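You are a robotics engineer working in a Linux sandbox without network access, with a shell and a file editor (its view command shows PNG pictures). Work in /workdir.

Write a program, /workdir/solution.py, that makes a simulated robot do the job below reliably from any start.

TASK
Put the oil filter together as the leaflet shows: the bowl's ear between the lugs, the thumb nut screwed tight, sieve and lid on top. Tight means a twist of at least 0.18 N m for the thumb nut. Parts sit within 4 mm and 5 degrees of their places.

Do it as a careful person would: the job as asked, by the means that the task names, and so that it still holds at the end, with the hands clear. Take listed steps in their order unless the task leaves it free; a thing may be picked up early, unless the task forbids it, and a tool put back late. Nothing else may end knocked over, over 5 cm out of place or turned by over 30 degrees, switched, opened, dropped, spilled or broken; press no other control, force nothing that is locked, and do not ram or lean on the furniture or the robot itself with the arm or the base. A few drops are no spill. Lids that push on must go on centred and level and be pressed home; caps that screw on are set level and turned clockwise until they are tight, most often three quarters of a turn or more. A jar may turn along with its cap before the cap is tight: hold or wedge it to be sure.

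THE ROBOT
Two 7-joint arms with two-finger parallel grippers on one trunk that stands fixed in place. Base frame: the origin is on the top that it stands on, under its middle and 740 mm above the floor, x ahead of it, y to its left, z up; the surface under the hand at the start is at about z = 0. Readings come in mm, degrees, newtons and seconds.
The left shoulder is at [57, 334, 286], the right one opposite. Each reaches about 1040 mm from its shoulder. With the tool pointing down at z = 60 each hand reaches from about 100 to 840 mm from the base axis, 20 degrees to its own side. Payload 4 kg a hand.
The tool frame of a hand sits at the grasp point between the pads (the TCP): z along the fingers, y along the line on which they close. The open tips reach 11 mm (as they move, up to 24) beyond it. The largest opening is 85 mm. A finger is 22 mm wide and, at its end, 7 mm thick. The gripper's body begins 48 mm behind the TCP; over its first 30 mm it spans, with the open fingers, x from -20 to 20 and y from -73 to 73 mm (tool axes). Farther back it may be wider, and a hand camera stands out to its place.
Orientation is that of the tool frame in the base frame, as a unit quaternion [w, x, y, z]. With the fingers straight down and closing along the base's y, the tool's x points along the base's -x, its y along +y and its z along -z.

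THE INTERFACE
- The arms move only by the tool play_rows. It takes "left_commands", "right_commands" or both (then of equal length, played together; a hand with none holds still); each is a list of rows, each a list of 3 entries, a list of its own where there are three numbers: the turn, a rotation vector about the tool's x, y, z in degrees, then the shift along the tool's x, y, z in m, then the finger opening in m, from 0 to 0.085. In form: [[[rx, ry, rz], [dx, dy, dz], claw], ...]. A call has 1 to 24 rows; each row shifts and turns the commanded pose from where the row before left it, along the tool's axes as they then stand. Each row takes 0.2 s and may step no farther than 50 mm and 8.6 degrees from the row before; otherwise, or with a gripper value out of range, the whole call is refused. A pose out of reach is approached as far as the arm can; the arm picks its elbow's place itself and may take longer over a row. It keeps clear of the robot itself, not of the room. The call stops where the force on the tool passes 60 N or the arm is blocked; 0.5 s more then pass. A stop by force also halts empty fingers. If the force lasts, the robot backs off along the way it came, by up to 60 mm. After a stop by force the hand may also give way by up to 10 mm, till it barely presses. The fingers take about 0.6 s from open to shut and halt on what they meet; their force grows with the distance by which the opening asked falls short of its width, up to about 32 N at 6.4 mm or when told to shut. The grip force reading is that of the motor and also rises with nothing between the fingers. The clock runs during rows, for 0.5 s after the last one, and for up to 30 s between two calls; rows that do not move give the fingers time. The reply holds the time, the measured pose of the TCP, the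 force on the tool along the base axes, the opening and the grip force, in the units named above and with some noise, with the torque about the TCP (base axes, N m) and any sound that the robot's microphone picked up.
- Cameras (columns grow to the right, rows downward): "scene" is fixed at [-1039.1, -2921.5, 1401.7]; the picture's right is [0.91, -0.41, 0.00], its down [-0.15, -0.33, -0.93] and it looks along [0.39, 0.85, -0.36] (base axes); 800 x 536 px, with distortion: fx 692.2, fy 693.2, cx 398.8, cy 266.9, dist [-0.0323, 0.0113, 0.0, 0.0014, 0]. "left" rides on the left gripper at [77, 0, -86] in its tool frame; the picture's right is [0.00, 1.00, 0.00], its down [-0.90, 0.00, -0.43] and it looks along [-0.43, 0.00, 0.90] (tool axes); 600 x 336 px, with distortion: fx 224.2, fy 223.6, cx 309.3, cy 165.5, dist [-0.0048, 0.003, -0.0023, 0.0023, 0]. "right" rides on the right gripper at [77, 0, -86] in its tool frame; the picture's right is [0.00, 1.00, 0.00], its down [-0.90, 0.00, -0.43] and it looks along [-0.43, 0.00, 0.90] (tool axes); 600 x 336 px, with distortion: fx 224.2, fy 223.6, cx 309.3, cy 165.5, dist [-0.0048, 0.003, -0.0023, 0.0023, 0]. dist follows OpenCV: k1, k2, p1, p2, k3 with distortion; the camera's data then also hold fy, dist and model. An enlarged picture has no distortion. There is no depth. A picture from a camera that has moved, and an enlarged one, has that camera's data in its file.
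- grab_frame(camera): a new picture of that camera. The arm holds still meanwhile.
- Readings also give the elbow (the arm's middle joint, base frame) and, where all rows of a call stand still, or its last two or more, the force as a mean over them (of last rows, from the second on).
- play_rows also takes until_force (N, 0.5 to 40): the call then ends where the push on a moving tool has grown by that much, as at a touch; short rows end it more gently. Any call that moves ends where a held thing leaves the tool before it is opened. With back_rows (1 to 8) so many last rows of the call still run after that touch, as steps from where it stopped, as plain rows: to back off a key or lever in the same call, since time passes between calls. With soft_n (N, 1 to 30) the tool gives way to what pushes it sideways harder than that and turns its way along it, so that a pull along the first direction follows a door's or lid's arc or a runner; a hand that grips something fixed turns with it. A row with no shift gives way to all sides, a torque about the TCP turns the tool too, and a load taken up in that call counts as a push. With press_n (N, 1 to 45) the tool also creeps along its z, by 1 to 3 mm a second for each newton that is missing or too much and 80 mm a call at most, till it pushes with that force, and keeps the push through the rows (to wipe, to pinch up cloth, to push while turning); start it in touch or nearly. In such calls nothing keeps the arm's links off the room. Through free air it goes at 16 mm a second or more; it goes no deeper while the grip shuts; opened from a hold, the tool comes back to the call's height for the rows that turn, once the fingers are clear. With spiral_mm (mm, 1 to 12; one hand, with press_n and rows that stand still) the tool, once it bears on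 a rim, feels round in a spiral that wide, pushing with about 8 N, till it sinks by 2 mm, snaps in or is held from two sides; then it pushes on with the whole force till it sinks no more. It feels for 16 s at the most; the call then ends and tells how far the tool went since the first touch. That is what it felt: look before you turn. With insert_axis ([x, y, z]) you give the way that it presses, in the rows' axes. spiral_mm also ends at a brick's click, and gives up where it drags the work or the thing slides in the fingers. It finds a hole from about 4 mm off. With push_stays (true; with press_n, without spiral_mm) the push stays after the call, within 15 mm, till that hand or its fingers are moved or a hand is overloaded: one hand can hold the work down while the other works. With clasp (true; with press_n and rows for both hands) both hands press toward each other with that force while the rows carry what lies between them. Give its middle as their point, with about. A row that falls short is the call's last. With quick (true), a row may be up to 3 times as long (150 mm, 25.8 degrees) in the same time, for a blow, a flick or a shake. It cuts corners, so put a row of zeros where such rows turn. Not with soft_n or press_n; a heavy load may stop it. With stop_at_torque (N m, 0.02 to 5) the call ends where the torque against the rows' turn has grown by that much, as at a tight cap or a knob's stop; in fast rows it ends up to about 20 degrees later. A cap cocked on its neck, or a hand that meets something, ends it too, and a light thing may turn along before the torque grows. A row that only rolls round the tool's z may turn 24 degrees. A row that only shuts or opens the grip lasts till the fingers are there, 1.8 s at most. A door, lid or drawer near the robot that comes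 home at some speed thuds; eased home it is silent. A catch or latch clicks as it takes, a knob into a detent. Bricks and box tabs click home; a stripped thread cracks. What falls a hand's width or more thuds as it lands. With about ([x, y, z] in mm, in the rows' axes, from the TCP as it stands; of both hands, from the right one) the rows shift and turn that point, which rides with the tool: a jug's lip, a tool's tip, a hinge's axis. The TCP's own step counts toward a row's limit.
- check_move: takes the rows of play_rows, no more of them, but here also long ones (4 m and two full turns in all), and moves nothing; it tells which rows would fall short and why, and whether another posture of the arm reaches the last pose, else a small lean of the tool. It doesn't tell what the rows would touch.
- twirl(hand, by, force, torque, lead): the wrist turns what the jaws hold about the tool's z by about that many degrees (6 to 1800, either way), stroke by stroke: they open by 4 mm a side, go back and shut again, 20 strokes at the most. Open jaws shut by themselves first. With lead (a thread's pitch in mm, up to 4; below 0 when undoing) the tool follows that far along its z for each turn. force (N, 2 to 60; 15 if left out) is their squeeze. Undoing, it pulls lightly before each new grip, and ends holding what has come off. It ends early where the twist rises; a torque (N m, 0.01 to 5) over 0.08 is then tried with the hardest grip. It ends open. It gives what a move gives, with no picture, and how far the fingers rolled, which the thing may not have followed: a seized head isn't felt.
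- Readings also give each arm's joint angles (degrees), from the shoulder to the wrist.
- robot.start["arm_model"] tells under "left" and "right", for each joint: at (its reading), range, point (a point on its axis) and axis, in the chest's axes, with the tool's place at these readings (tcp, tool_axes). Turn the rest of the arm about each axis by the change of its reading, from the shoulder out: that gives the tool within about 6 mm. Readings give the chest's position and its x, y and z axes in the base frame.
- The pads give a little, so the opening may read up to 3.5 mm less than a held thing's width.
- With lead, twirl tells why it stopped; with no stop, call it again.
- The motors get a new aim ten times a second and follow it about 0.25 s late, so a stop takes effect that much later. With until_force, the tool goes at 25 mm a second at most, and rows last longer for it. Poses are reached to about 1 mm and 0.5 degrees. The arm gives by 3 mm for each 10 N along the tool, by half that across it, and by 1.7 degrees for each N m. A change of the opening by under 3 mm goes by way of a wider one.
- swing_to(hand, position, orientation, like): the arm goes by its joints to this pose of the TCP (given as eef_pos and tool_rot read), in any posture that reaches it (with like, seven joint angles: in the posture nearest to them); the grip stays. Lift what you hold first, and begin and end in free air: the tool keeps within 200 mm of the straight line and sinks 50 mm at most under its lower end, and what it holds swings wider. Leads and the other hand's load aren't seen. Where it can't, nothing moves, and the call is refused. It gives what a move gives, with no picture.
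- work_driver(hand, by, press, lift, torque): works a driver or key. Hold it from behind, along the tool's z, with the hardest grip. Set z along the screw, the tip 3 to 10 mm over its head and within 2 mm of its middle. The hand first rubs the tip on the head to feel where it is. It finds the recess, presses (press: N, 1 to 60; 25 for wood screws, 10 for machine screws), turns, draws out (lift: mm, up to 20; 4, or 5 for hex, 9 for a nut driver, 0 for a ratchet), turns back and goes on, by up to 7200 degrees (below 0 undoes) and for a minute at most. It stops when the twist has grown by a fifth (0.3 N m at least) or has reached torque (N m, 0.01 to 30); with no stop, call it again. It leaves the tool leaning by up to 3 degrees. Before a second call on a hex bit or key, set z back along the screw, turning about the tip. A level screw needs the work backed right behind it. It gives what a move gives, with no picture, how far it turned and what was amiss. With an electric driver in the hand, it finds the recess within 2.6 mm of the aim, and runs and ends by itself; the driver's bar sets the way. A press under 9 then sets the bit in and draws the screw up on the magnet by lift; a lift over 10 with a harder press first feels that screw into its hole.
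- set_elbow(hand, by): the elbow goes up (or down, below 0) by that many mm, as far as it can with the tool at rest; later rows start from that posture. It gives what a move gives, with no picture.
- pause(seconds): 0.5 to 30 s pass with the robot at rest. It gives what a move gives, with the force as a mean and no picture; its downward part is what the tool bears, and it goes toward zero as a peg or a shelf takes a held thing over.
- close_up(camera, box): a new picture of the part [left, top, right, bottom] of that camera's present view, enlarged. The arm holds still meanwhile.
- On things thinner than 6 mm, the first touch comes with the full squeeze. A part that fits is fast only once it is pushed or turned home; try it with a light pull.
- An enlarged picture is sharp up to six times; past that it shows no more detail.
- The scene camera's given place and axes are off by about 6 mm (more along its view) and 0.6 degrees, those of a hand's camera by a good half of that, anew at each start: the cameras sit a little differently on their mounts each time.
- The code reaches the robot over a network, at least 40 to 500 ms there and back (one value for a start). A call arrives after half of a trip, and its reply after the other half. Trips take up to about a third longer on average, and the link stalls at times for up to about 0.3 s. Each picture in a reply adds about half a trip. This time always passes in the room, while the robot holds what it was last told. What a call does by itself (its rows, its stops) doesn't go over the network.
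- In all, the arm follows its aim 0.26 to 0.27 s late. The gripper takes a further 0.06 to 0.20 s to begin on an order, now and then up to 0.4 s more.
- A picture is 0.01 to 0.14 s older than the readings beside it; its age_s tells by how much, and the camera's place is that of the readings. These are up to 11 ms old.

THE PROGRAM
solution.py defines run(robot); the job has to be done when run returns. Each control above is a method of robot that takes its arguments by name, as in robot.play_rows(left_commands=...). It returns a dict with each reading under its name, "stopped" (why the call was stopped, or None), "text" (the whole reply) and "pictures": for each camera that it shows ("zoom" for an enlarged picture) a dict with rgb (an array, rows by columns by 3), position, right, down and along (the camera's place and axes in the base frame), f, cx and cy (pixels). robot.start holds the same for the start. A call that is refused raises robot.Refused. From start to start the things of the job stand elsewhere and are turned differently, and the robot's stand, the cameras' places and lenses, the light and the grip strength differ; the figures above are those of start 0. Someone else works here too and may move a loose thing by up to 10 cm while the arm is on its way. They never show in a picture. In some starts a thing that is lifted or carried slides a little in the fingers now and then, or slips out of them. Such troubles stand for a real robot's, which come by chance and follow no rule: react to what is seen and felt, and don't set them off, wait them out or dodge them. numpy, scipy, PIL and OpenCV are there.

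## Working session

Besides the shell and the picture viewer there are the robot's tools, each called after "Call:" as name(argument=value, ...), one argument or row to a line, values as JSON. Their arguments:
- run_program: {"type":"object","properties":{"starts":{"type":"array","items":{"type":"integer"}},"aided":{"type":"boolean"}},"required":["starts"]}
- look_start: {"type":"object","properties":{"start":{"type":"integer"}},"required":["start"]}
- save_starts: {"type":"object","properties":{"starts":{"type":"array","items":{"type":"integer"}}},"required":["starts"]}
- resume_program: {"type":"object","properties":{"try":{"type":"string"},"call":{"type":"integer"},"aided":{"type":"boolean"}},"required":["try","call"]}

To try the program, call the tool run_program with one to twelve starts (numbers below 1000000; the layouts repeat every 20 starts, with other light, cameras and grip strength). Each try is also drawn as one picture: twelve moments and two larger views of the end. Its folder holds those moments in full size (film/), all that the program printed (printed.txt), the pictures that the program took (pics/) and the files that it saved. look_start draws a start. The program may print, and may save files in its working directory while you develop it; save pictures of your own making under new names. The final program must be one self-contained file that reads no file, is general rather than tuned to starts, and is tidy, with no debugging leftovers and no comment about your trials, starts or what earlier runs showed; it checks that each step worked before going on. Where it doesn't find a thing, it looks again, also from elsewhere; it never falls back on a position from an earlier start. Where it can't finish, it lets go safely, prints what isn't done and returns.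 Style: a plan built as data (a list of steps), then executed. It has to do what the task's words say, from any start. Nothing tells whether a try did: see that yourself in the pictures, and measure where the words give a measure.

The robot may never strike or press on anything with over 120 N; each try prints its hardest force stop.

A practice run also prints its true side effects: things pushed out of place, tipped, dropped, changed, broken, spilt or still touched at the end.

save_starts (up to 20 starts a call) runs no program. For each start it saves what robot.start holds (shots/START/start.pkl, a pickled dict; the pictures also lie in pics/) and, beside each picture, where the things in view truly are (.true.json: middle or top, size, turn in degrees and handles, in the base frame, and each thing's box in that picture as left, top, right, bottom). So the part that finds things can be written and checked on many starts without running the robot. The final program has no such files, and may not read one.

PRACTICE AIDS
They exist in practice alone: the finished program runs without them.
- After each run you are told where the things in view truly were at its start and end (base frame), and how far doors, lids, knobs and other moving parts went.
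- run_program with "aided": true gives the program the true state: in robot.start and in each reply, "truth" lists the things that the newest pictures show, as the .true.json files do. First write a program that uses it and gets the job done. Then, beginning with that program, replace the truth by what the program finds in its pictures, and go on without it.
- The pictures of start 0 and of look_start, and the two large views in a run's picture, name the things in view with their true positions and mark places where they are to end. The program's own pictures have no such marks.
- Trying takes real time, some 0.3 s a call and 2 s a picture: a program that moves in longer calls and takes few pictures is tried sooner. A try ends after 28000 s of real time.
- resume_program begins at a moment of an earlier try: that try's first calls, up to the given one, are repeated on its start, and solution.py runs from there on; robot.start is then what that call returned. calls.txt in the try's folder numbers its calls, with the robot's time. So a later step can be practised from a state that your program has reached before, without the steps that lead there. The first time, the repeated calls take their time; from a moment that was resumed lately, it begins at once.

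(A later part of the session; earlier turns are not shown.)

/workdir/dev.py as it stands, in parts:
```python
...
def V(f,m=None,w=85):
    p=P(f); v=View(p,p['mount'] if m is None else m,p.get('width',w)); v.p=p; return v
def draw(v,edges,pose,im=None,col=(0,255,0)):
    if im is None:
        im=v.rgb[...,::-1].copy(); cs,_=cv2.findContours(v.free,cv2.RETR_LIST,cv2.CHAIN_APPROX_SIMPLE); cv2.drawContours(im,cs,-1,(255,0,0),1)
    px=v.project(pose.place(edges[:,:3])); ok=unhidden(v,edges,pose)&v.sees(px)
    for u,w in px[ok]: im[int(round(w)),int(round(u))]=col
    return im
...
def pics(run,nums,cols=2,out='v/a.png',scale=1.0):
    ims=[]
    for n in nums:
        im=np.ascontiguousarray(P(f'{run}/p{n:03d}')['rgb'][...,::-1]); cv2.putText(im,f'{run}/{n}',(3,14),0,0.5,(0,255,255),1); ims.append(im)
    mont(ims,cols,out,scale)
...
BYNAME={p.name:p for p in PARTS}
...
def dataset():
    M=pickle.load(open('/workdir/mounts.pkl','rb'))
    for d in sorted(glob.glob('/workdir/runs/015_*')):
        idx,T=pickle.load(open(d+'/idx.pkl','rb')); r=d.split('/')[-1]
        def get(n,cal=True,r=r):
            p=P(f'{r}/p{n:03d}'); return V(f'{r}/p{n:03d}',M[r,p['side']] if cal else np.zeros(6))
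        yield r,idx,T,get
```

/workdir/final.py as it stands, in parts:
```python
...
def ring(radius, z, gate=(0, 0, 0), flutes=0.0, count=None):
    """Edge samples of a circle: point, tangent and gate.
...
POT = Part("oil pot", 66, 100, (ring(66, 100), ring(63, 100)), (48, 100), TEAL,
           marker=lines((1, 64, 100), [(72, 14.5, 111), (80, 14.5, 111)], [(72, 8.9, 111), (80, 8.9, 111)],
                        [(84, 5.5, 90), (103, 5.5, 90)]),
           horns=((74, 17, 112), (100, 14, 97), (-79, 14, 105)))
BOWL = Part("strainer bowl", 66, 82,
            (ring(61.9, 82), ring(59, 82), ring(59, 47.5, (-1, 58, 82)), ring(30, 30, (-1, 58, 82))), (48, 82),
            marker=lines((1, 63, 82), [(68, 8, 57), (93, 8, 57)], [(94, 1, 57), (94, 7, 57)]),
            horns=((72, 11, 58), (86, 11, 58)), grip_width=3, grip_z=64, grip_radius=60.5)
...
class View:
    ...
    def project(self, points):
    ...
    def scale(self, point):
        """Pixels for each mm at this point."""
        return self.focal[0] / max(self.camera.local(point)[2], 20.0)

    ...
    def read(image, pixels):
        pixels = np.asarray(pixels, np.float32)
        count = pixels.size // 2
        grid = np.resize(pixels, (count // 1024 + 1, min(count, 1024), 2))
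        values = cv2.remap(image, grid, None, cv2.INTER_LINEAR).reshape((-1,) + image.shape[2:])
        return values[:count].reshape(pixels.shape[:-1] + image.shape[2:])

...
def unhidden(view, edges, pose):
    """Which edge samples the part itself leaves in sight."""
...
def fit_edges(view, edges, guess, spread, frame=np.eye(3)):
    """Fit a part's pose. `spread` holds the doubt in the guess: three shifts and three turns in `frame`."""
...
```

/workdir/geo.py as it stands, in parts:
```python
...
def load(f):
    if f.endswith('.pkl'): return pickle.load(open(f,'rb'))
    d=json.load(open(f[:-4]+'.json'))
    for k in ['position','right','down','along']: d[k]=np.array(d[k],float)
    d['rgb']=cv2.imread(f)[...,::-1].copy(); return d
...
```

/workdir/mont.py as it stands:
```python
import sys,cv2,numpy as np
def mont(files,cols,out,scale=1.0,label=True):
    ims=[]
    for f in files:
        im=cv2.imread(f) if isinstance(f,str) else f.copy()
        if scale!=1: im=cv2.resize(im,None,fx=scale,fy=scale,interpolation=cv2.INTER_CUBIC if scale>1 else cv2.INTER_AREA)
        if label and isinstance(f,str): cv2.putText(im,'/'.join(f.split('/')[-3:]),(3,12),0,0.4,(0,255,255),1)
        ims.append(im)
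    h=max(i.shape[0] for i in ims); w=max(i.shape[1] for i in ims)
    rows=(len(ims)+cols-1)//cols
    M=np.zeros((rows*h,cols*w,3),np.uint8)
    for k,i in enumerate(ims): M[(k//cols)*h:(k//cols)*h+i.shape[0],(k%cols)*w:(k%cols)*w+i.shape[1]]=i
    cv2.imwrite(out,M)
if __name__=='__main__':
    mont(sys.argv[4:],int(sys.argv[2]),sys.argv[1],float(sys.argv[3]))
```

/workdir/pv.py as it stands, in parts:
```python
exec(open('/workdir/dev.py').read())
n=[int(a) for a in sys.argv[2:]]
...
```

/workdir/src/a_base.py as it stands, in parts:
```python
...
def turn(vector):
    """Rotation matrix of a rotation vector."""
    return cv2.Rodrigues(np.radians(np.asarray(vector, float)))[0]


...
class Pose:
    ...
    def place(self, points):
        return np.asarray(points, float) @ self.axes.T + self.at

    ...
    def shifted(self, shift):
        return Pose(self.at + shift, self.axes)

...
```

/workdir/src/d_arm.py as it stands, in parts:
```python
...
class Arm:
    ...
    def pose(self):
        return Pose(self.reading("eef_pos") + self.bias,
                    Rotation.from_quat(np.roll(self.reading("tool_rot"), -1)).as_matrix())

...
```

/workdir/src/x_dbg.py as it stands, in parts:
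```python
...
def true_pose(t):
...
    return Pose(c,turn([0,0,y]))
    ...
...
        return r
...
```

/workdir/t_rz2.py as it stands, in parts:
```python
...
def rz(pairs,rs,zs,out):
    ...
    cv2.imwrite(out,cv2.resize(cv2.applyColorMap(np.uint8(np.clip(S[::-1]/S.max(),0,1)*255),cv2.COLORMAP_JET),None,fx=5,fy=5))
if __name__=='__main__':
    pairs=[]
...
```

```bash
                raise Hitch("can't see the nut on its stud")
            self.room.places[NUT] = seen
            view.hide_part(NUT, seen)
            bowl = self.locate(view, BOWL, self.room.places[BOWL], 1.5)
            self.room.put(BOWL, bowl)
            grasp = Pose([*bowl.place([0, 0, 65])[:2], seen.at[2] + NUT.grip_z + tip_reach(NUT.grip_width)], grasp.axes)
            arm.move(grasp, step=8)
            arm.grip(0)
            if self.stroke():
                break
            arm.grip(NUT.grip_width + APPROACH_SLACK)
        for _ in range(14):
            arm.play([([0, 0, 2], np.zeros(3))] * 2 + [STILL] * 4, press_n=12)
            print("twist", arm.roll(arm.pose), arm.reading("wrist_torque"), arm.reading("wrist_force"), arm.width)
            if abs(arm.reading("wrist_torque")[2]) > 0.5:
                break
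        arm.release(NUT.grip_width + APPROACH_SLACK)
        arm.move(arm.pose.raised(45), step=15)

    # ------------------------------------------------------------ the end

    def let_go(self):
        """Set down whatever is held where it was taken from, and take the hand out of the way."""
        arm = self.arm
        if arm.load:
            part = arm.load
            held = arm.pose @ arm.hold
            home = Pose(self.room.places[part].at, align(held.axis, UP) @ held.axes) @ arm.hold.inverse()
            self.travel(home.raised(15))
            arm.feel(home.raised(-5))
            arm.release(part.grip_width + RELEASE_SLACK)
        elif arm.opening == 0:
            arm.release(min(arm.width + RELEASE_SLACK, 85))
        arm.move(arm.pose.raised(self.room.headway(arm.pose.place(arm.outline()), None)), step=15)

    def clear_hands(self):
        for arm in self.arms.values():
            self.rest(arm)


# ---------------------------------------------------------------------- plan

PLAN = (
    ("find the lid", Job.search, [LID]),
    ("calibrate the left camera", Job.calibrate, "left"),
    ("calibrate the right camera", Job.calibrate, "right"),
    ("find the other parts", Job.search, PARTS[1:]),
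    ("look at the pot", Job.study, POT),
    ("set the bowl in the pot, its ear between the lugs", Job.assemble, Joint(BOWL, POT, seat=44, entry=12)),
    ("put the felt disc on the stud", Job.assemble, Joint(FELT, BOWL, seat=4, entry=56)),
    ("put the cartridge on the stud", Job.assemble, Joint(CARTRIDGE, BOWL, seat=12, entry=48)),
    ("put the pressure plate on the stud", Job.assemble, Joint(PLATE, BOWL, seat=34, entry=26)),
    ("start the thumb nut on the stud", Job.assemble, Joint(NUT, BOWL, seat=54, entry=6)),
    ("screw the thumb nut tight", Job.tighten),
    ("set the sieve on the bowl", Job.assemble, Joint(SIEVE, BOWL, seat=70.5, entry=11.5)),
    ("put the lid on", Job.assemble, Joint(LID, SIEVE, seat=18, entry=8, press=12)),
    ("take the hands clear", Job.clear_hands),
)
TRIES = 6


def run(robot):
    job = Job(robot)
    for index, (name, action, *arguments) in enumerate(PLAN):
        for _ in range(TRIES):
            try:
                action(job, *arguments)
                break
            except Hitch as hitch:
                print(f"{name}: {hitch}")
                with suppress(Hitch):
                    job.let_go()
        else:
            with suppress(Hitch):
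                job.clear_hands()
            print("Not done: " + "; ".join(step[0] for step in PLAN[index:]))
            return
    print("The oil filter is put together.")
E
python3 - <<'E'
s=open('/workdir/src/a_base.py').read()
s=s.replace('from dataclasses import','from contextlib import suppress\nfrom dataclasses import')
s=s.replace('''    @property
    def axis(self):''','''    def levelled(self, height):
        """Set upright, about the point at this height on the axis."""
        return Pose(self.place([0, 0, height]) - UP * height, align(self.axis, UP) @ self.axes)

    @property
    def axis(self):''')
open('/workdir/src/a_base.py','w').write(s)
E
cat > src/x_dbg.py <<'E'


import pickle, time, traceback
np.set_printoptions(suppress=True,precision=2,linewidth=200)
_LOG=open('log.txt','w'); _N=[0]; _T={}; _t=[0]
def log(*a): print(*a,file=_LOG,flush=True)
_print=print
def print(*a,**k):
    if not k: log('>>>',*a); _print(f'[{_t[0]:.0f}]',*a)
    else: _print(*a,**k)
def true_pose(t):
    p={p.name:p for p in PARTS}[t['name']]; c=np.array(t['centre'],float); y=t['yaw']
    c=c-(12.2*level(y) if p is POT else 13.5*level(y) if p is BOWL else 0)-UP*(56 if p is POT else p.height/2)
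    return Pose(c,turn([0,0,y]))
def show(f): return f'{f.pose.at.round(2)} tilt {f.pose.tilt:.1f} spin {f.pose.spin:.2f} sup {f.support:.2f} seen {f.seen:.2f}'
_call=Arm.call
def call(self,name,**k):
    try: r=_call(self,name,**k)
    except Hitch as h: log('REFUSED',h); raise
    _N[0]+=1; _t[0]=r.get('t',_t[0])
    if r.get('pictures'):
        _T.clear(); _T.update({t['name']:t for t in r.get('truth') or []})
        for key,p in r['pictures'].items():
            p=dict(p); p['width']=self.width; p['mount']=self.mount.copy(); p['truth']=r.get('truth'); p['side']=self.side; p['hold']=None if not self.load else (self.load.name,self.hold.at,self.hold.axes)
            pickle.dump(p,open(f'p{_N[0]:03d}.pkl','wb'))
        log(f'  #{_N[0]} {self.side[0]} {name}')
        return r
    o={a:b for a,b in k.items() if 'commands' not in a}; n=sum(len(b) for a,b in k.items() if 'commands' in a)
    log(f'  #{_N[0]} {self.side[0]} {name[:4]} {n} {o or ""} t={r["t"]}',self.pose.at.round(1),f'roll {self.roll(self.pose):.0f} lean {180-self.pose.tilt:.1f} w',self.width,'F',self.reading('wrist_force'),'T',self.reading('wrist_torque'),'' if not r['stopped'] else 'STOP '+r['stopped'][:90],r.get('heard') or '')
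    return r
Arm.call=call
_fp=fit_part
def fit_part(view,part,guess,spread,frame=np.eye(3)):
    f=_fp(view,part,guess,spread,frame); t=_T.get(part.name); e=''
    if t: e=f'err {(f.pose.place([0,0,part.height/2])-true_pose(t).raised(part.height/2).at).round(1)} ttilt {t["tilt"]} tyaw {t["yaw"]}'
    log('      fit',part.name,show(f),e); pickle.dump((_N[0],part.name,guess.at,guess.axes,spread,frame,f.pose.at,f.pose.axes,f.support,f.seen,view.free),_FITS); _FITS.flush(); return f
_FITS=open('fits.pkl','wb')
_fs=fit_spin
def fit_spin(view,part,pose,**k):
    f=_fs(view,part,pose,**k); log('      spin',part.name,f'{f.pose.spin:.2f} sup {f.support:.2f} seen {f.seen:.2f}'); return f
_fm=fit_mount
def fit_mount(*a):
    r=_fm(*a); log('      mount',r); return r
def _wrap(name):
    f=getattr(Job,name)
    def g(self,*a,**k):
        t=time.time(); log(f'{name}',*[getattr(getattr(x,'part',x),'name','') for x in a]); r=f(self,*a,**k)
        if name in('insert','sits','stroke'): log('   ->',name,r)
        if name=='plan_grasp': log('   ->',r[0].side,r[1].at,'roll',round(r[0].roll(r[1])),'lean',round(180-r[1].tilt),f'{time.time()-t:.1f}s')
        return r
    setattr(Job,name,g)
for _n in 'search study plan_grasp pick place sight_base line_up insert sits stroke let_go'.split(): _wrap(_n)
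E
cat > mk.sh <<'E'
#!/bin/bash
cd /workdir; cat src/a_base.py src/b_parts.py src/c_view.py src/d_arm.py src/e_room.py src/f_job.py > final.py
if [ "$1" = final ]; then cp final.py solution.py; else cat final.py src/x_dbg.py "$@" > solution.py; fi
python3 -m py_compile solution.py
E
./mk.sh; wc -l final.py
```

```text
1290 final.py
```

Call:
run_program(
  starts=[21],
  aided=true,
)

```text
start 21: the program ran to its end; ended at 273 s after 130 calls; force stops 0; side effects: none; picture: runs/016_start21/film.png
truly, at the start (base frame, mm): oil pot middle [374.0, 230.0, 56.0], turned 2.0 degrees; strainer bowl middle [279.0, 484.0, 49.0], turned 42.0 degrees; felt disc middle [188.0, -111.0, 9.0], turned -123.0 degrees; charcoal cartridge middle [434.0, -233.0, 11.0], turned -123.0 degrees; pressure plate middle [312.0, -219.0, 7.0], turned 85.0 degrees; crumb sieve middle [432.0, 504.0, 21.0], turned -80.0 degrees; oil pot lid middle [345.0, 24.0, 27.0], turned -90.0 degrees; thumb nut middle [514.0, -34.0, 17.0], turned -116.0 degrees; oil filter leaflet middle [630.0, 234.0, 133.0], turned -90.0 degrees; beige prep board middle [365.0, -31.0, 7.0], turned -90.0 degrees; grey prep board middle [345.0, 489.0, 4.0], turned -80.0 degrees
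truly, at the end (base frame, mm): oil pot middle [374.0, 230.0, 56.0], turned 2.0 degrees; strainer bowl middle [375.0, 230.0, 85.0], turned 3.0 degrees; felt disc middle [189.0, -111.0, 9.0], turned -121.0 degrees; charcoal cartridge middle [434.0, -233.0, 11.0], turned -123.0 degrees; pressure plate middle [312.0, -219.0, 7.0], turned 85.0 degrees; crumb sieve middle [432.0, 504.0, 21.0], turned -80.0 degrees; oil pot lid middle [345.0, 24.0, 27.0], turned -90.0 degrees; thumb nut middle [514.0, -34.0, 17.0], turned -116.0 degrees; grey prep board middle [345.0, 489.0, 4.0], turned -80.0 degrees
[213] put the felt disc on the stud: the felt disc can't be set in place as it is held
[232] put the felt disc on the stud: no hand can get at the felt disc
[240] put the felt disc on the stud: no hand can get at the felt disc
[248] put the felt disc on the stud: no hand can get at the felt disc
[256] put the felt disc on the stud: no hand can get at the felt disc
[264] put the felt disc on the stud: no hand can get at the felt disc
[273] Not done: put the felt disc on the stud; put the cartridge on the stud; put the pressure plate on the stud; start the thumb nut on the stud; screw the thumb nut tight; set the sieve on the bowl; put the lid on; take the hands clear
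```

```bash
cd /workdir; ls runs/016_start21 | grep -v '^p[0-9]'; cut -c1-175 runs/016_start21/log.txt | sed -n '1,400p' | grep -v "set_" | awk 'NR>55' | head -150
```

```text
calls.txt
film
film.png
fits.pkl
log.txt
pics
printed.txt
solution.py
      fit oil pot lid [345.36  22.76   8.76] tilt 0.4 spin 0.00 sup 0.92 seen 1.00 err [ 0.3 -1.1  0.3] ttilt 0 tyaw -90.0
      fit oil pot lid [345.35  22.75   8.79] tilt 0.0 spin -0.00 sup 0.91 seen 1.00 err [ 0.4 -1.2  0.3] ttilt 0 tyaw -90.0
  #41 r play 24  t=108.5 [ 395.3 -107.   325.6] roll -8 lean 21.3 w 85.2 F [-0.5  0.4 -0.4] T [0.01 0.01 0.02]  
  #42 r play 5  t=110.2 [ 399.9 -128.9  340.1] roll -31 lean 25.0 w 85.2 F [ 0.  -0.7  0.3] T [-0.02  0.   -0.01]  
  #43 r grab_frame
  #44 r close_up
      fit oil pot [362.79 228.98  -0.69] tilt 0.1 spin -0.00 sup 0.72 seen 1.00 err [ 0.9 -0.7 -0.7] ttilt 0 tyaw 2.0
      fit oil pot [362.75 228.5   -0.33] tilt 0.0 spin -0.00 sup 0.71 seen 1.00 err [ 0.9 -1.1 -0.3] ttilt 0 tyaw 2.0
      spin oil pot 3.12 sup 0.49 seen 1.00
  #45 r close_up
      fit strainer bowl [301.55 391.41  -5.15] tilt 0.5 spin -0.00 sup 0.38 seen 0.46 err [ 32.3 -83.7 -13.2] ttilt 0 tyaw 42.0
  #46 r close_up
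      fit thumb nut [513.86 -35.24   9.67] tilt 0.4 spin -11.25 sup 0.89 seen 1.00 err [-0.2 -1.2  1.7] ttilt 0 tyaw -116.0
      fit thumb nut [513.77 -35.14   9.75] tilt 0.0 spin -11.19 sup 0.90 seen 1.00 err [-0.2 -1.1  1.8] ttilt 0 tyaw -116.0
  #47 r close_up
      fit charcoal cartridge [ 434.54 -234.04   -1.92] tilt 2.0 spin -0.00 sup 0.88 seen 0.76 err [ 0.5 -1.4 -1.9] ttilt 0 tyaw -123.0
  #48 r close_up
      fit pressure plate [ 312.09 -220.41   -0.38] tilt 0.2 spin -4.98 sup 0.91 seen 1.00 err [ 0.1 -1.4 -0.9] ttilt 0 tyaw 85.0
      fit pressure plate [ 312.18 -220.36   -0.11] tilt 0.0 spin -4.97 sup 0.90 seen 1.00 err [ 0.2 -1.4 -0.6] ttilt 0 tyaw 85.0
  #49 r play 6  t=121.2 [ 319.7 -130.3  345.9] roll -38 lean 0.3 w 85.2 F [-0.6 -0.5  0.3] T [-0.01 -0.02  0.02]  
  #50 r grab_frame
  #51 r close_up
      fit felt disc [ 189.7  -111.96    4.78] tilt 10.5 spin -0.01 sup 0.99 seen 1.00 err [ 1.  -1.  -0.3] ttilt 11 tyaw -123.0
  #52 r play 20  t=128.5 [ 231.7 -601.3  382. ] roll -2 lean 0.2 w 85.2 F [ 0.3  0.6 -1.2] T [-0.01 -0.01  0.02]  
  #54 l play 14  t=133.4 [400.2 378.1 339.6] roll -8 lean 25.2 w 85.3 F [-0.2 -0.6  1.3] T [ 0.   -0.01  0.01]  
  #55 l grab_frame
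  #56 l close_up
      fit strainer bowl [270.42 474.88   6.86] tilt 0.3 spin 0.00 sup 0.85 seen 0.54 err [ 1.3 -0.1 -1.1] ttilt 0 tyaw 42.0
      fit strainer bowl [269.86 475.02   6.36] tilt 0.0 spin 0.00 sup 0.83 seen 0.54 err [ 0.9  0.1 -1.6] ttilt 0 tyaw 42.0
      spin strainer bowl 27.18 sup 0.22 seen 0.41
  #57 l close_up
      fit crumb sieve [433.51 503.09   7.43] tilt 0.1 spin -0.00 sup 0.90 seen 0.88 err [ 1.5 -0.9 -0.6] ttilt 0 tyaw -80.0
      fit crumb sieve [433.49 503.08   7.47] tilt 0.0 spin -0.00 sup 0.90 seen 0.88 err [ 1.5 -0.9 -0.5] ttilt 0 tyaw -80.0
  #59 l play 9  t=142.9 [320.7 254.9 273. ] roll -17 lean 14.9 w 85.3 F [-0.2 -0.7  0.1] T [-0.02  0.    0.  ]  
  #60 l close_up
      fit oil pot [364.11 237.46  -0.43] tilt 6.3 spin 3.07 sup 0.65 seen 1.00 err [ 1.9  2.4 -0.7] ttilt 0 tyaw 2.0
      spin oil pot 2.90 sup 0.54 seen 1.00
pick strainer bowl
plan_grasp strainer bowl
   -> left [312.64 517.8   94.56] roll -82 lean 0 0.1s
study strainer bowl
  #61 l play 13  t=147.4 [222.8 460.1 262.8] roll -19 lean 15.3 w 85.3 F [1.1 0.  0. ] T [ 0.03  0.   -0.01]  
  #62 l close_up
      fit strainer bowl [270.06 475.34   6.9 ] tilt 0.3 spin -0.00 sup 0.80 seen 1.00 err [ 0.9  0.2 -1.1] ttilt 0 tyaw 42.0
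      fit strainer bowl [269.77 475.16   6.94] tilt 0.0 spin -0.00 sup 0.80 seen 1.00 err [ 0.8  0.2 -1.1] ttilt 0 tyaw 42.0
      spin strainer bowl 41.81 sup 0.83 seen 1.00
plan_grasp strainer bowl 
   -> left [269.77 535.66  95.14] roll -44 lean 0 0.1s
  #64 l play 8  t=153.9 [270.2 534.6 157.2] roll -44 lean 0.2 w 85.3 F [-0.3  0.5 -0.2] T [ 0.01 -0.01 -0.01]  
  #65 l close_up
      fit strainer bowl [269.84 475.41   7.07] tilt 0.5 spin 41.81 sup 0.85 seen 0.82 err [ 0.6  0.3 -0.9] ttilt 0 tyaw 42.0
      fit strainer bowl [269.21 475.     6.79] tilt 0.0 spin 41.81 sup 0.82 seen 0.82 err [ 0.2  0.  -1.2] ttilt 0 tyaw 42.0
      spin strainer bowl 42.32 sup 0.45 seen 1.00
  #66 l play 1  t=158.1 [270.2 534.4 158.2] roll -44 lean 0.3 w 14.9 F [ 0.2 -0.6 -0.5] T [0.02 0.   0.04]  
  #67 l play 2  t=159.1 [268.2 537.1 122.2] roll -45 lean 0.1 w 14.9 F [ 0.1  1.  -0.2] T [ 0.04 -0.05  0.02]  
  #68 l play 14 {'until_force': 5.0} t=162.5 [270.7 535.4  96.2] roll -45 lean 0.1 w 14.9 F [-0.3  0.2  0.4] T [-0.02 -0.06 -0.06]  
  #69 l play 1  t=163.7 [270.5 535.4  96.3] roll -45 lean 0.2 w 3.1 F [-0.4  1.1  0.6] T [ 0.01  0.03 -0.02]  
  #70 l play 3  t=164.9 [269.9 534.  115.7] roll -44 lean 0.3 w 3.1 F [ 0.2  0.8 -1.8] T [0.1 0.  0. ]  
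  #71 l close_up
      fit strainer bowl [269.55 475.11  25.81] tilt 0.7 spin 42.49 sup 0.75 seen 0.56 err [ 1.2 -0.2 -1.2] ttilt 1 tyaw 42.0
      spin strainer bowl 42.84 sup 0.57 seen 1.00
place strainer bowl
sight_base strainer bowl 
  #72 l play 19  t=170.7 [316.1 171.3 230. ] roll -8 lean 5.8 w 3.1 F [ 0.6  0.4 -1.1] T [ 0.07 -0.06  0.  ]  
  #73 l close_up
      fit strainer bowl [277.32 135.57 137.18] tilt 5.9 spin 2.98 sup 0.83 seen 0.56 err [ 0.6  0.1 -1. ] ttilt 6 tyaw 3.0
      spin strainer bowl 3.06 sup 0.58 seen 1.00
  #74 l close_up
      fit oil pot [363.36 228.15  -2.25] tilt 0.5 spin 2.95 sup 0.54 seen 0.88 err [ 1.3 -1.1 -2.3] ttilt 0 tyaw 2.0
  #75 l grab_frame
  #76 l play 3  t=174.4 [314.4 162.1 226.8] roll -7 lean 6.3 w 3.1 F [ 0.1  0.8 -2.3] T [ 0.06 -0.06 -0.01]  
  #77 l close_up
      fit strainer bowl [276.23 126.82 132.89] tilt 6.5 spin 2.96 sup 0.82 seen 0.56 err [ 0.3 -0.3 -1.4] ttilt 7 tyaw 2.0
      spin strainer bowl 2.90 sup 0.61 seen 1.00
  #78 l close_up
      fit oil pot [363.41 228.16  -2.41] tilt 0.5 spin 2.96 sup 0.56 seen 0.95 err [ 1.3 -1.1 -2.4] ttilt 0 tyaw 2.0
      fit oil pot [362.92 229.    -2.81] tilt 0.0 spin 2.96 sup 0.56 seen 0.96 err [ 1.1 -0.6 -2.8] ttilt 0 tyaw 2.0
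      spin oil pot 2.99 sup 0.51 seen 1.00
line_up strainer bowl 
  #79 l play 5  t=179.8 [402.7 273.  223.4] roll -31 lean 0.4 w 3.1 F [-0.7  0.  -1.2] T [ 0.11 -0.06  0.  ]  
  #80 l play 16 {'until_force': 5.0} t=183.6 [401.2 276.1 144.3] roll -31 lean 0.4 w 3.1 F [-0.1 -0.3 -1.1] T [ 0.1  -0.08 -0.02]  
  #81 l close_up
      fit strainer bowl [362.76 231.2   55.21] tilt 0.4 spin 3.06 sup 0.81 seen 0.56 err [ 1.  -0.3 -0.8] ttilt 0 tyaw 3.0
      spin strainer bowl 2.16 sup 0.58 seen 1.00
  #82 l play 1  t=185.7 [400.6 274.7 146.6] roll -30 lean 1.0 w 3.1 F [ 0.1  0.9 -1.5] T [ 0.12 -0.05 -0.01]  
insert strainer bowl 
  #83 l play 14 {'until_force': 5.0} t=188.9 [401.  274.8 132.2] roll -30 lean 0.8 w 3.1 F [ 0.2 -2.5 -1.2] T [ 0.01 -0.04 -0.08] STOP stopped in row 13 (left hand): the force
   -> insert True
  #84 l play 1  t=190.1 [401.2 276.  131.9] roll -30 lean 0.7 w 10.8 F [-0.3  0.3 -0.2] T [ 0.   -0.01 -0.01]  
  #85 l play 4  t=191.5 [401.  274.7 178.2] roll -30 lean 0.6 w 10.8 F [-0.2  0.5 -0.1] T [ 0.01 -0.01  0.  ]  
sits strainer bowl
  #86 l play 1  t=192.9 [401.  274.7 177.8] roll -30 lean 0.7 w 84.7 F [ 1.2 -0.2 -0.1] T [ 0.    0.   -0.03]  
  #87 l play 7  t=194.9 [326.6 269.5 260.5] roll -36 lean 25.0 w 84.7 F [-0.7 -0.2  0.5] T [ 0.    0.03 -0.01]  
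  #88 l close_up
      fit strainer bowl [362.97 229.07  43.2 ] tilt 0.3 spin 2.99 sup 0.81 seen 1.00 err [ 1.3 -0.4 -0.8] ttilt 0 tyaw 3.0
      fit strainer bowl [362.82 228.81  43.26] tilt 0.0 spin 2.99 sup 0.80 seen 1.00 err [ 1.3 -0.5 -0.7] ttilt 0 tyaw 3.0
      spin strainer bowl 2.56 sup 0.60 seen 0.91
   -> sits True
pick felt disc
plan_grasp felt disc
   -> left [ 185.84 -111.98   25.67] roll -1 lean 10 0.2s
study felt disc
  #89 l play 16  t=201.1 [200.3 -64.2 150.3] roll -33 lean 15.1 w 84.7 F [-0.6  0.9  0. ] T [ 0.   -0.01  0.04]  
  #90 l close_up
      fit felt disc [ 190.41 -111.69    4.14] tilt 12.5 spin 0.07 sup 0.95 seen 1.00 err [ 1.5 -0.7 -1. ] ttilt 11 tyaw -123.0
plan_grasp felt disc 
   -> left [ 185.81 -111.59   24.89] roll -31 lean 13 0.2s
  #91 l play 8  t=204.5 [ 184.2 -110.9   74.8] roll -31 lean 12.5 w 84.7 F [0.4 0.7 0.5] T [ 0.01 -0.01  0.01]  
  #92 l close_up
      fit felt disc [ 189.63 -111.61    4.03] tilt 10.8 spin 0.13 sup 0.99 seen 1.00 err [ 0.9 -0.6 -1. ] ttilt 11 tyaw -123.0
  #93 l play 1  t=206.5 [ 183.9 -110.8   75.2] roll -31 lean 12.4 w 67.9 F [ 1.1 -0.5 -0.3] T [-0.01 -0.01  0.02]  
  #94 l play 1  t=207.3 [ 185.9 -111.4   42.8] roll -31 lean 12.5 w 67.9 F [-0.1  0.5  0.5] T [-0.03  0.01 -0.01]  
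  #95 l play 9 {'until_force': 5.0} t=209.8 [ 185.9 -111.8   24.8] roll -31 lean 12.4 w 67.9 F [ 0.7 -1.7  2.5] T [-0.01  0.06  0.04]  
  #96 l play 1  t=211.5 [ 184.2 -111.6   26.4] roll -31 lean 12.2 w 57.5 F [-3.8  0.6  5.7] T [-0.03  0.26 -0.05]  
  #97 l play 3  t=212.7 [ 185.8 -111.3   44.4] roll -31 lean 12.6 w 57.5 F [ 0.9 -0.9  0.1] T [-0.02  0.03 -0.01]  
  #98 l close_up
      fit felt disc [ 189.22 -111.36   25.76] tilt 1.9 spin -104.70 sup 0.86 seen 0.82 err [ 0.1 -0.5 -1.2] ttilt 2 tyaw -122.0
place felt disc
>>> put the felt disc on the stud: the felt disc can't be set in place as it is held
let_go
  #99 l play 5  t=215.2 [ 186.7 -112.2   38.3] roll -31 lean 11.5 w 57.5 F [-0.5 -0.2  0. ] T [ 0.03  0.01 -0.03]  
  #100 l play 11 {'until_force': 5.0} t=217.7 [ 187.4 -111.1   25.9] roll -31 lean 11.3 w 57.5 F [ 0.  -0.5  0.2] T [ 0.    0.01 -0.01] STOP stopped in row 9 (left hand): the 
  #101 l play 1  t=218.9 [ 187.4 -111.1   25.9] roll -31 lean 11.3 w 64.0 F [ 1.  -0.4 -0.8] T [ 0.01 -0.01 -0.02]  
  #102 l play 9  t=221.3 [ 186.  -111.3  155.8] roll -31 lean 11.4 w 64.0 F [0.  0.8 0.3] T [-0.02  0.02 -0.03]  
study strainer bowl
  #103 l play 1  t=222.5 [ 186.  -111.3  155.6] roll -31 lean 11.4 w 85.1 F [ 0.2 -0.3 -0.5] T [-0.01 -0.02 -0.02]  
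  #104 l play 18  t=226.7 [331.4 264.2 299.8] roll -35 lean 15.0 w 85.1 F [ 0.6 -0.1 -0.1] T [0.02 0.01 0.01]  
  #105 l close_up
      fit strainer bowl [363.34 228.8   43.02] tilt 0.3 spin 2.56 sup 0.80 seen 1.00 err [ 1.6 -0.5 -1. ] ttilt 0 tyaw 3.0
      fit strainer bowl [363.01 228.79  42.99] tilt 0.0 spin 2.56 sup 0.79 seen 1.00 err [ 1.5 -0.5 -1. ] ttilt 0 tyaw 3.0
      spin strainer bowl 2.77 sup 0.77 seen 0.98
sits felt disc
  #106 l play 6  t=231.5 [338.9 278.9 193.5] roll -53 lean 24.5 w 85.1 F [-0.3 -0.2 -0.3] T [0.01 0.   0.02]  
  #107 l close_up
      fit felt disc [362.42 229.28  51.89] tilt 13.6 spin 2.32 sup 0.64 seen 1.00 err [174.3 340.6  46.8] ttilt 11 tyaw -121.0
   -> sits False
pick felt disc
plan_grasp felt disc
>>> put the felt disc on the stud: no hand can get at the felt disc
let_go
  #108 l play 1  t=233.8 [339.  278.6 193.2] roll -53 lean 24.5 w 85.1 F [-1.  -0.3  0.7] T [ 0.   -0.01 -0.01]  
study strainer bowl
  #109 l play 6  t=235.6 [353.1 277.3 296.3] roll -68 lean 15.1 w 85.1 F [0.8 0.1 0.5] T [ 0.02  0.   -0.02]  
  #110 l close_up
      fit strainer bowl [362.92 228.53  43.19] tilt 0.1 spin 2.77 sup 0.80 seen 1.00 err [ 1.3 -0.8 -0.8] ttilt 0 tyaw 3.0
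      fit strainer bowl [362.8  228.42  43.23] tilt 0.0 spin 2.77 sup 0.80 seen 1.00 err [ 1.3 -0.9 -0.8] ttilt 0 tyaw 3.0
      spin strainer bowl 2.87 sup 0.54 seen 0.97
sits felt disc
  #111 l play 6  t=240.1 [352.3 280.3 194.9] roll -69 lean 25.2 w 85.1 F [-0.1  0.9  0.2] T [-0.03 -0.02 -0.03]  
  #112 l close_up
```

```bash
cd /workdir; cat > fv.py <<'E'
# fv.py RUN n n ... : pictures with the fits drawn in
exec(open('/workdir/dev.py').read())
def fits(run):
    f=open(glob.glob(f'/workdir/runs/{run}*')[0]+'/fits.pkl','rb'); o=[]
    while True:
        try: o.append(pickle.load(f))
        except EOFError: return o
if __name__=='__main__':
    run=sys.argv[1]; F=fits(run); ims=[]
    for n in map(int,sys.argv[2:]):
        v=V(f'{run}/p{n:03d}'); im=v.rgb[...,::-1].copy(); last={}
        for f in F:
            if f[0]==n: last[f[1]]=f
        for k,f in enumerate(last.values()):
            v.free=f[10]; draw(v,np.vstack(BYNAME[f[1]].edges),Pose(f[6],f[7]),im,[(0,255,0),(0,0,255)][k%2]); cv2.putText(im,f'{f[1]} {f[8]:.2f}',(3,30+14*k),0,0.45,(0,255,255),1)
        cv2.putText(im,f'{run}/{n}',(3,14),0,0.5,(0,255,255),1); ims.append(im)
    mont(ims,2 if len(ims)<=4 else 3,'v/a.png',1.4 if len(ims)<=4 else 1)
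E
python3 fv.py 016 60 74 78 92 98 107
```

```text
(no output)
```

View /workdir/v/a.png

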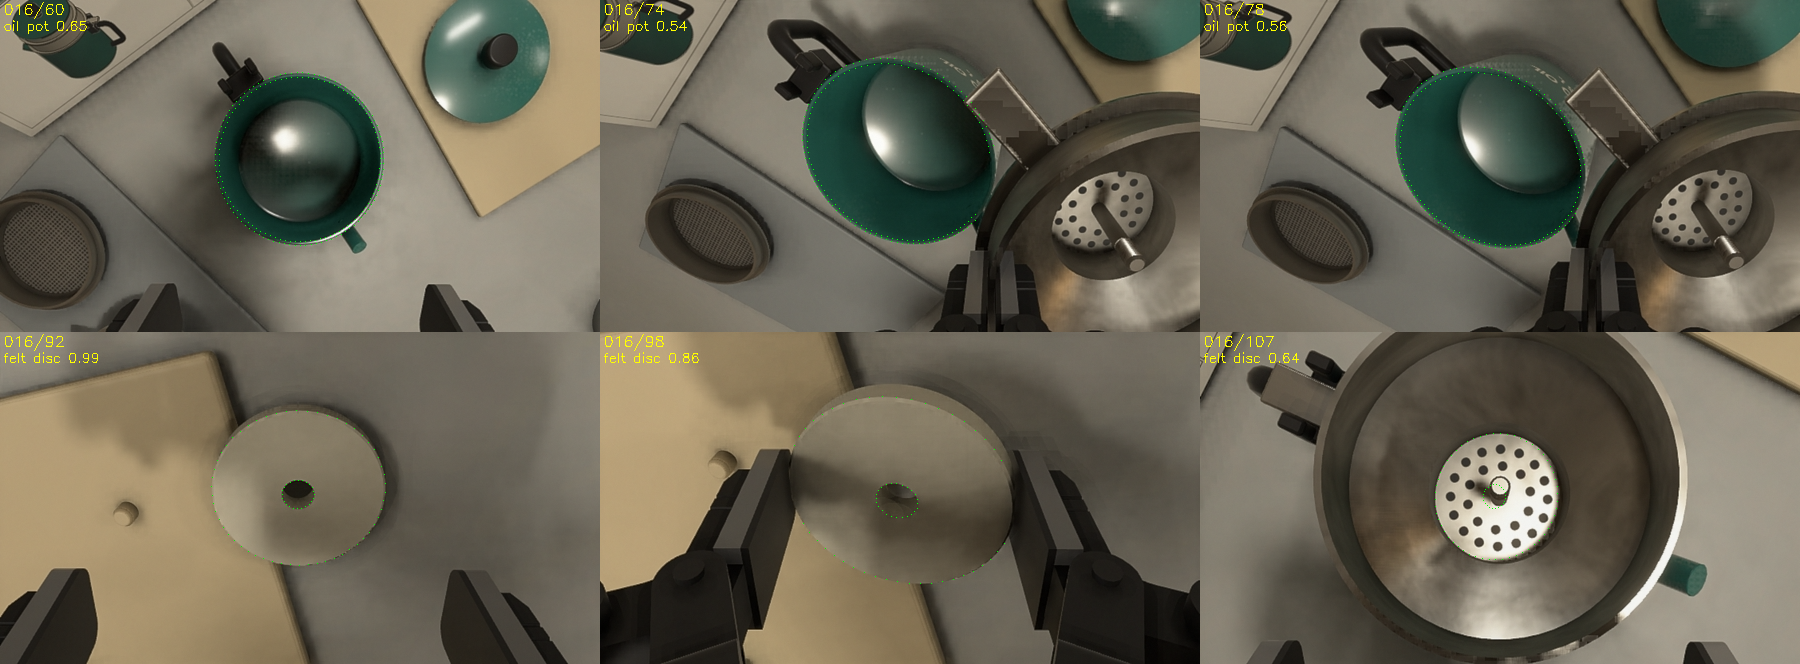

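```bash
cd /workdir; cat > t_rz3.py <<'E'
__name__='x'; exec(open('t_rz2.py').read())
D=list(dataset()); ims=[]
for part,e,rs,zs in ((POT,ring(66,100),np.arange(55,70,0.1),np.arange(-4,106,1.)),(BOWL,np.vstack(BOWL.edges),np.arange(25,70,0.3),np.arange(-2,88,0.8))):
    pairs=[]
    for r,idx,T,get in D:
        v=get(idx[part.name]); g=true_pose(T[part.name]); g=Pose([*g.at[:2],T[part.name]['foot_top_z'][0]],g.axes)
        f=fit_edges(v,e,g,[2,2,0,0,0,0]); pairs.append((v,f.pose))
    if part is POT:
        for n in (44,60,74,78):
            v=V(f'016/p{n:03d}'); f=fit_edges(v,e,Pose([362.8,229,0]),[2,2,0,0,0,0]); pairs+=[(v,f.pose)]*2
    rz(pairs,rs,zs,'v/b.png'); ims.append(cv2.imread('v/b.png'))
mont(ims,2,'v/a.png')
E
python3 t_rz3.py
```

```text
[(0.4, 64.4, 102.0), (0.39, 65.7, 100.0), (0.18, 63.8, 4.0), (0.16, 64.6, -2.0), (0.16, 62.2, 11.0), (0.16, 60.1, 12.0)]
[(0.61, 58.9, 82.0), (0.54, 30.1, 29.2), (0.51, 61.6, 82.0), (0.39, 58.6, 48.4), (0.3, 67.0, 59.6), (0.27, 63.7, 74.8), (0.23, 29.8, 5.2), (0.22, 26.5, 11.6), (0.2, 56.5, 67.6), (0.19, 61.0, 56.4), (0.18, 61.9, 64.4), (0.18, 56.5, 74.0), (0.18, 27.7, 16.4)]
```

View /workdir/v/a.png

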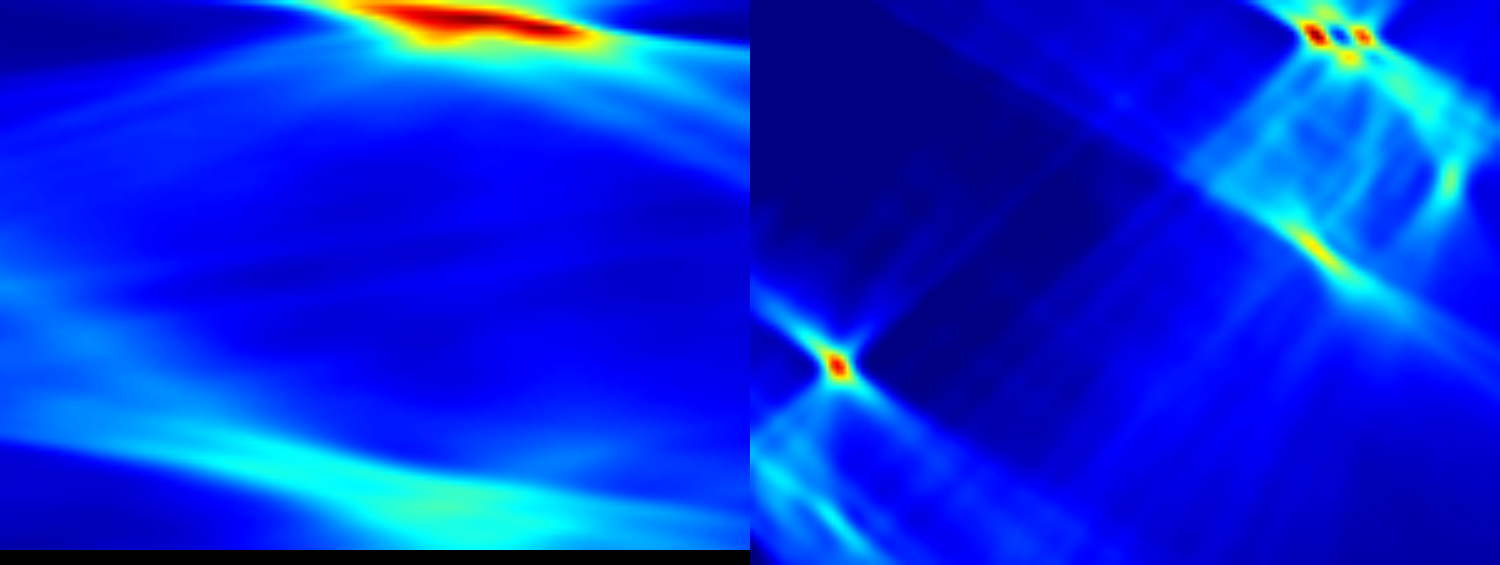

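```bash
cd /workdir; cat > t_p.py <<'E'
exec(open('dev.py').read())
vs=[(V(f'016/p{n:03d}'),Pose([362.8,229,0])) for n in (44,60,74,78)]
for r,idx,T,get in dataset(): vs.append((get(idx[POT.name]),true_pose(T[POT.name]).shifted([0,0,0])))
for name,e in (('a',np.vstack([ring(65.8,99),ring(63,4,(-1,62.5,100)),ring(65.8,0.5,(1,67,100))])),('b',np.vstack([ring(65.8,99),ring(63.2,99.5),ring(63,4,(-1,62.5,100))]))):
    o=[]; ims=[]
    for v,g in vs:
        f=fit_edges(v,e,g,[4,4,4,2,2,0]); o.append([*(f.pose.place([0,0,100])-g.place([0,0,100])),f.pose.tilt,f.support]); 
        c=v.project(g.place([0,0,70])); x=int(np.clip(c[0],140,460)); y=int(np.clip(c[1],140,196)); im=cv2.resize(v.rgb[y-140:y+140,x-140:x+140,::-1],None,fx=2.2,fy=2.2,interpolation=cv2.INTER_CUBIC); im=np.uint8(np.clip(im*1.6,0,255))
        for u in ((v.project(f.pose.place(e[:,:3]))-[x-140,y-140]+.5)*2.2-.5)[unhidden(v,e,f.pose)]: cv2.circle(im,(int(round(u[0])),int(round(u[1]))),1,(0,0,255),-1)
        ims.append(im)
    print(name); print(np.array(o).T)
    if name=='a': mont(ims[:6],3,'v/a.png')
E
python3 t_p.py
```

```text
a
[[-0.3   2.26  0.41  0.24 -0.62 -1.7  -1.98 -0.97 -2.24 -1.16  0.04 -5.38  1.87 -1.84 -0.44 -0.8 ]
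 [ 6.93  0.6  -0.03 -0.2  -3.36 -4.31 -2.38 -3.69 -2.32 -4.25 -3.07 -4.28 -0.17 -3.84 -3.21 -4.98]
 [-6.64 -6.67 -1.55 -1.65 -6.33 -6.07 -6.75 -2.18 -4.57 -6.1  -6.51 -9.32  0.02 -6.75 -6.66 -5.9 ]
 [ 1.53  2.07  0.67  0.63  0.9   0.98  1.31  1.11  1.71  0.79  1.17  1.99  1.81  0.85  0.97  0.32]
 [ 0.67  0.66  0.69  0.71  0.77  0.7   0.67  0.7   0.68  0.64  0.71  0.63  0.62  0.68  0.7   0.63]]
b
[[-0.31  1.08  0.48  0.34  2.06  0.46 -1.37 -0.37 -0.42  1.86  1.7  -0.    2.3   0.88 -0.68 -0.47]
 [ 0.09 -0.85 -0.23 -0.38 -0.59 -0.45  0.98 -0.16  1.32 -0.15  0.58 -0.71 -0.14 -0.22  0.22  0.37]
 [ 0.74 -0.35 -0.96 -1.05  0.84  1.31  0.27  2.95  1.24  0.57 -0.05 -1.77 -0.03  0.06  0.13  1.68]
 [ 1.32  1.11  0.61  0.44  0.82  0.71  0.89  0.79  0.65  0.34  0.55  0.65  1.25  0.63  0.7   0.28]
 [ 0.7   0.67  0.63  0.63  0.79  0.82  0.7   0.88  0.76  0.65  0.63  0.7   0.62  0.77  0.68  0.64]]
```

View /workdir/v/a.png

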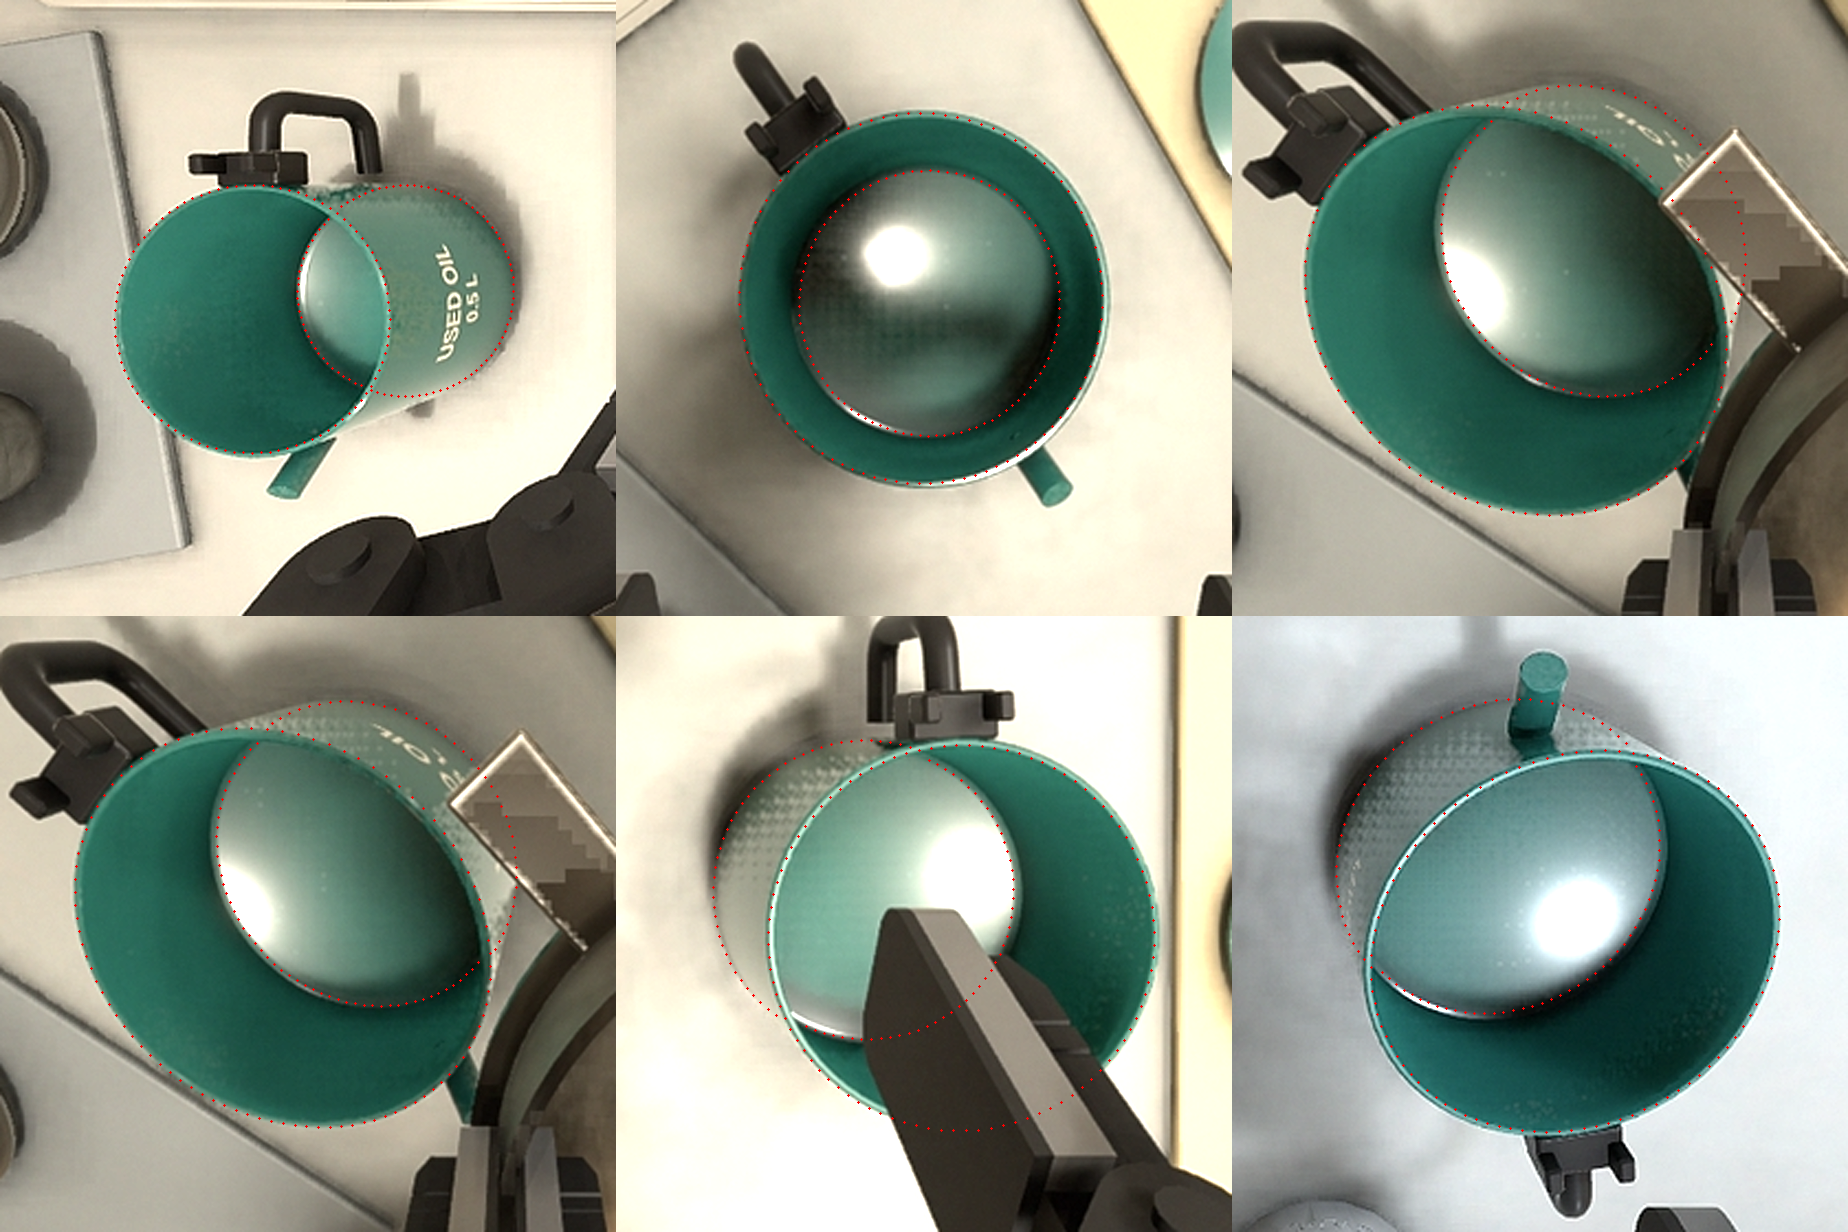

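```bash
cd /workdir; python3 - <<'E'
exec(open('dev.py').read())
ims=[]
for n in (81,88,107,60):
    v=V(f'016/p{n:03d}'); pose=Pose([362.8,228.8,-0.5],turn([0,0,2.5])); c=v.project(pose.place([85,0,108])); s=int(v.scale(pose.place([85,0,108]))*36)
    M=np.float32([[s/225,0,c[0]-s],[0,s/225,c[1]-s]]); im=cv2.warpAffine(v.rgb[...,::-1],M,(450,450),flags=cv2.INTER_CUBIC|cv2.WARP_INVERSE_MAP); im=np.uint8(255*(im/255)**0.6); ims.append(im.copy())
    for u in (v.project(pose.place(POT.marker[:,:3]))-c+s)*225/s: cv2.circle(im,(int(round(u[0])),int(round(u[1]))),1,(0,0,255),-1)
    ims.append(im)
mont(ims,4,'v/a.png')
E
```

```text
(no output)
```

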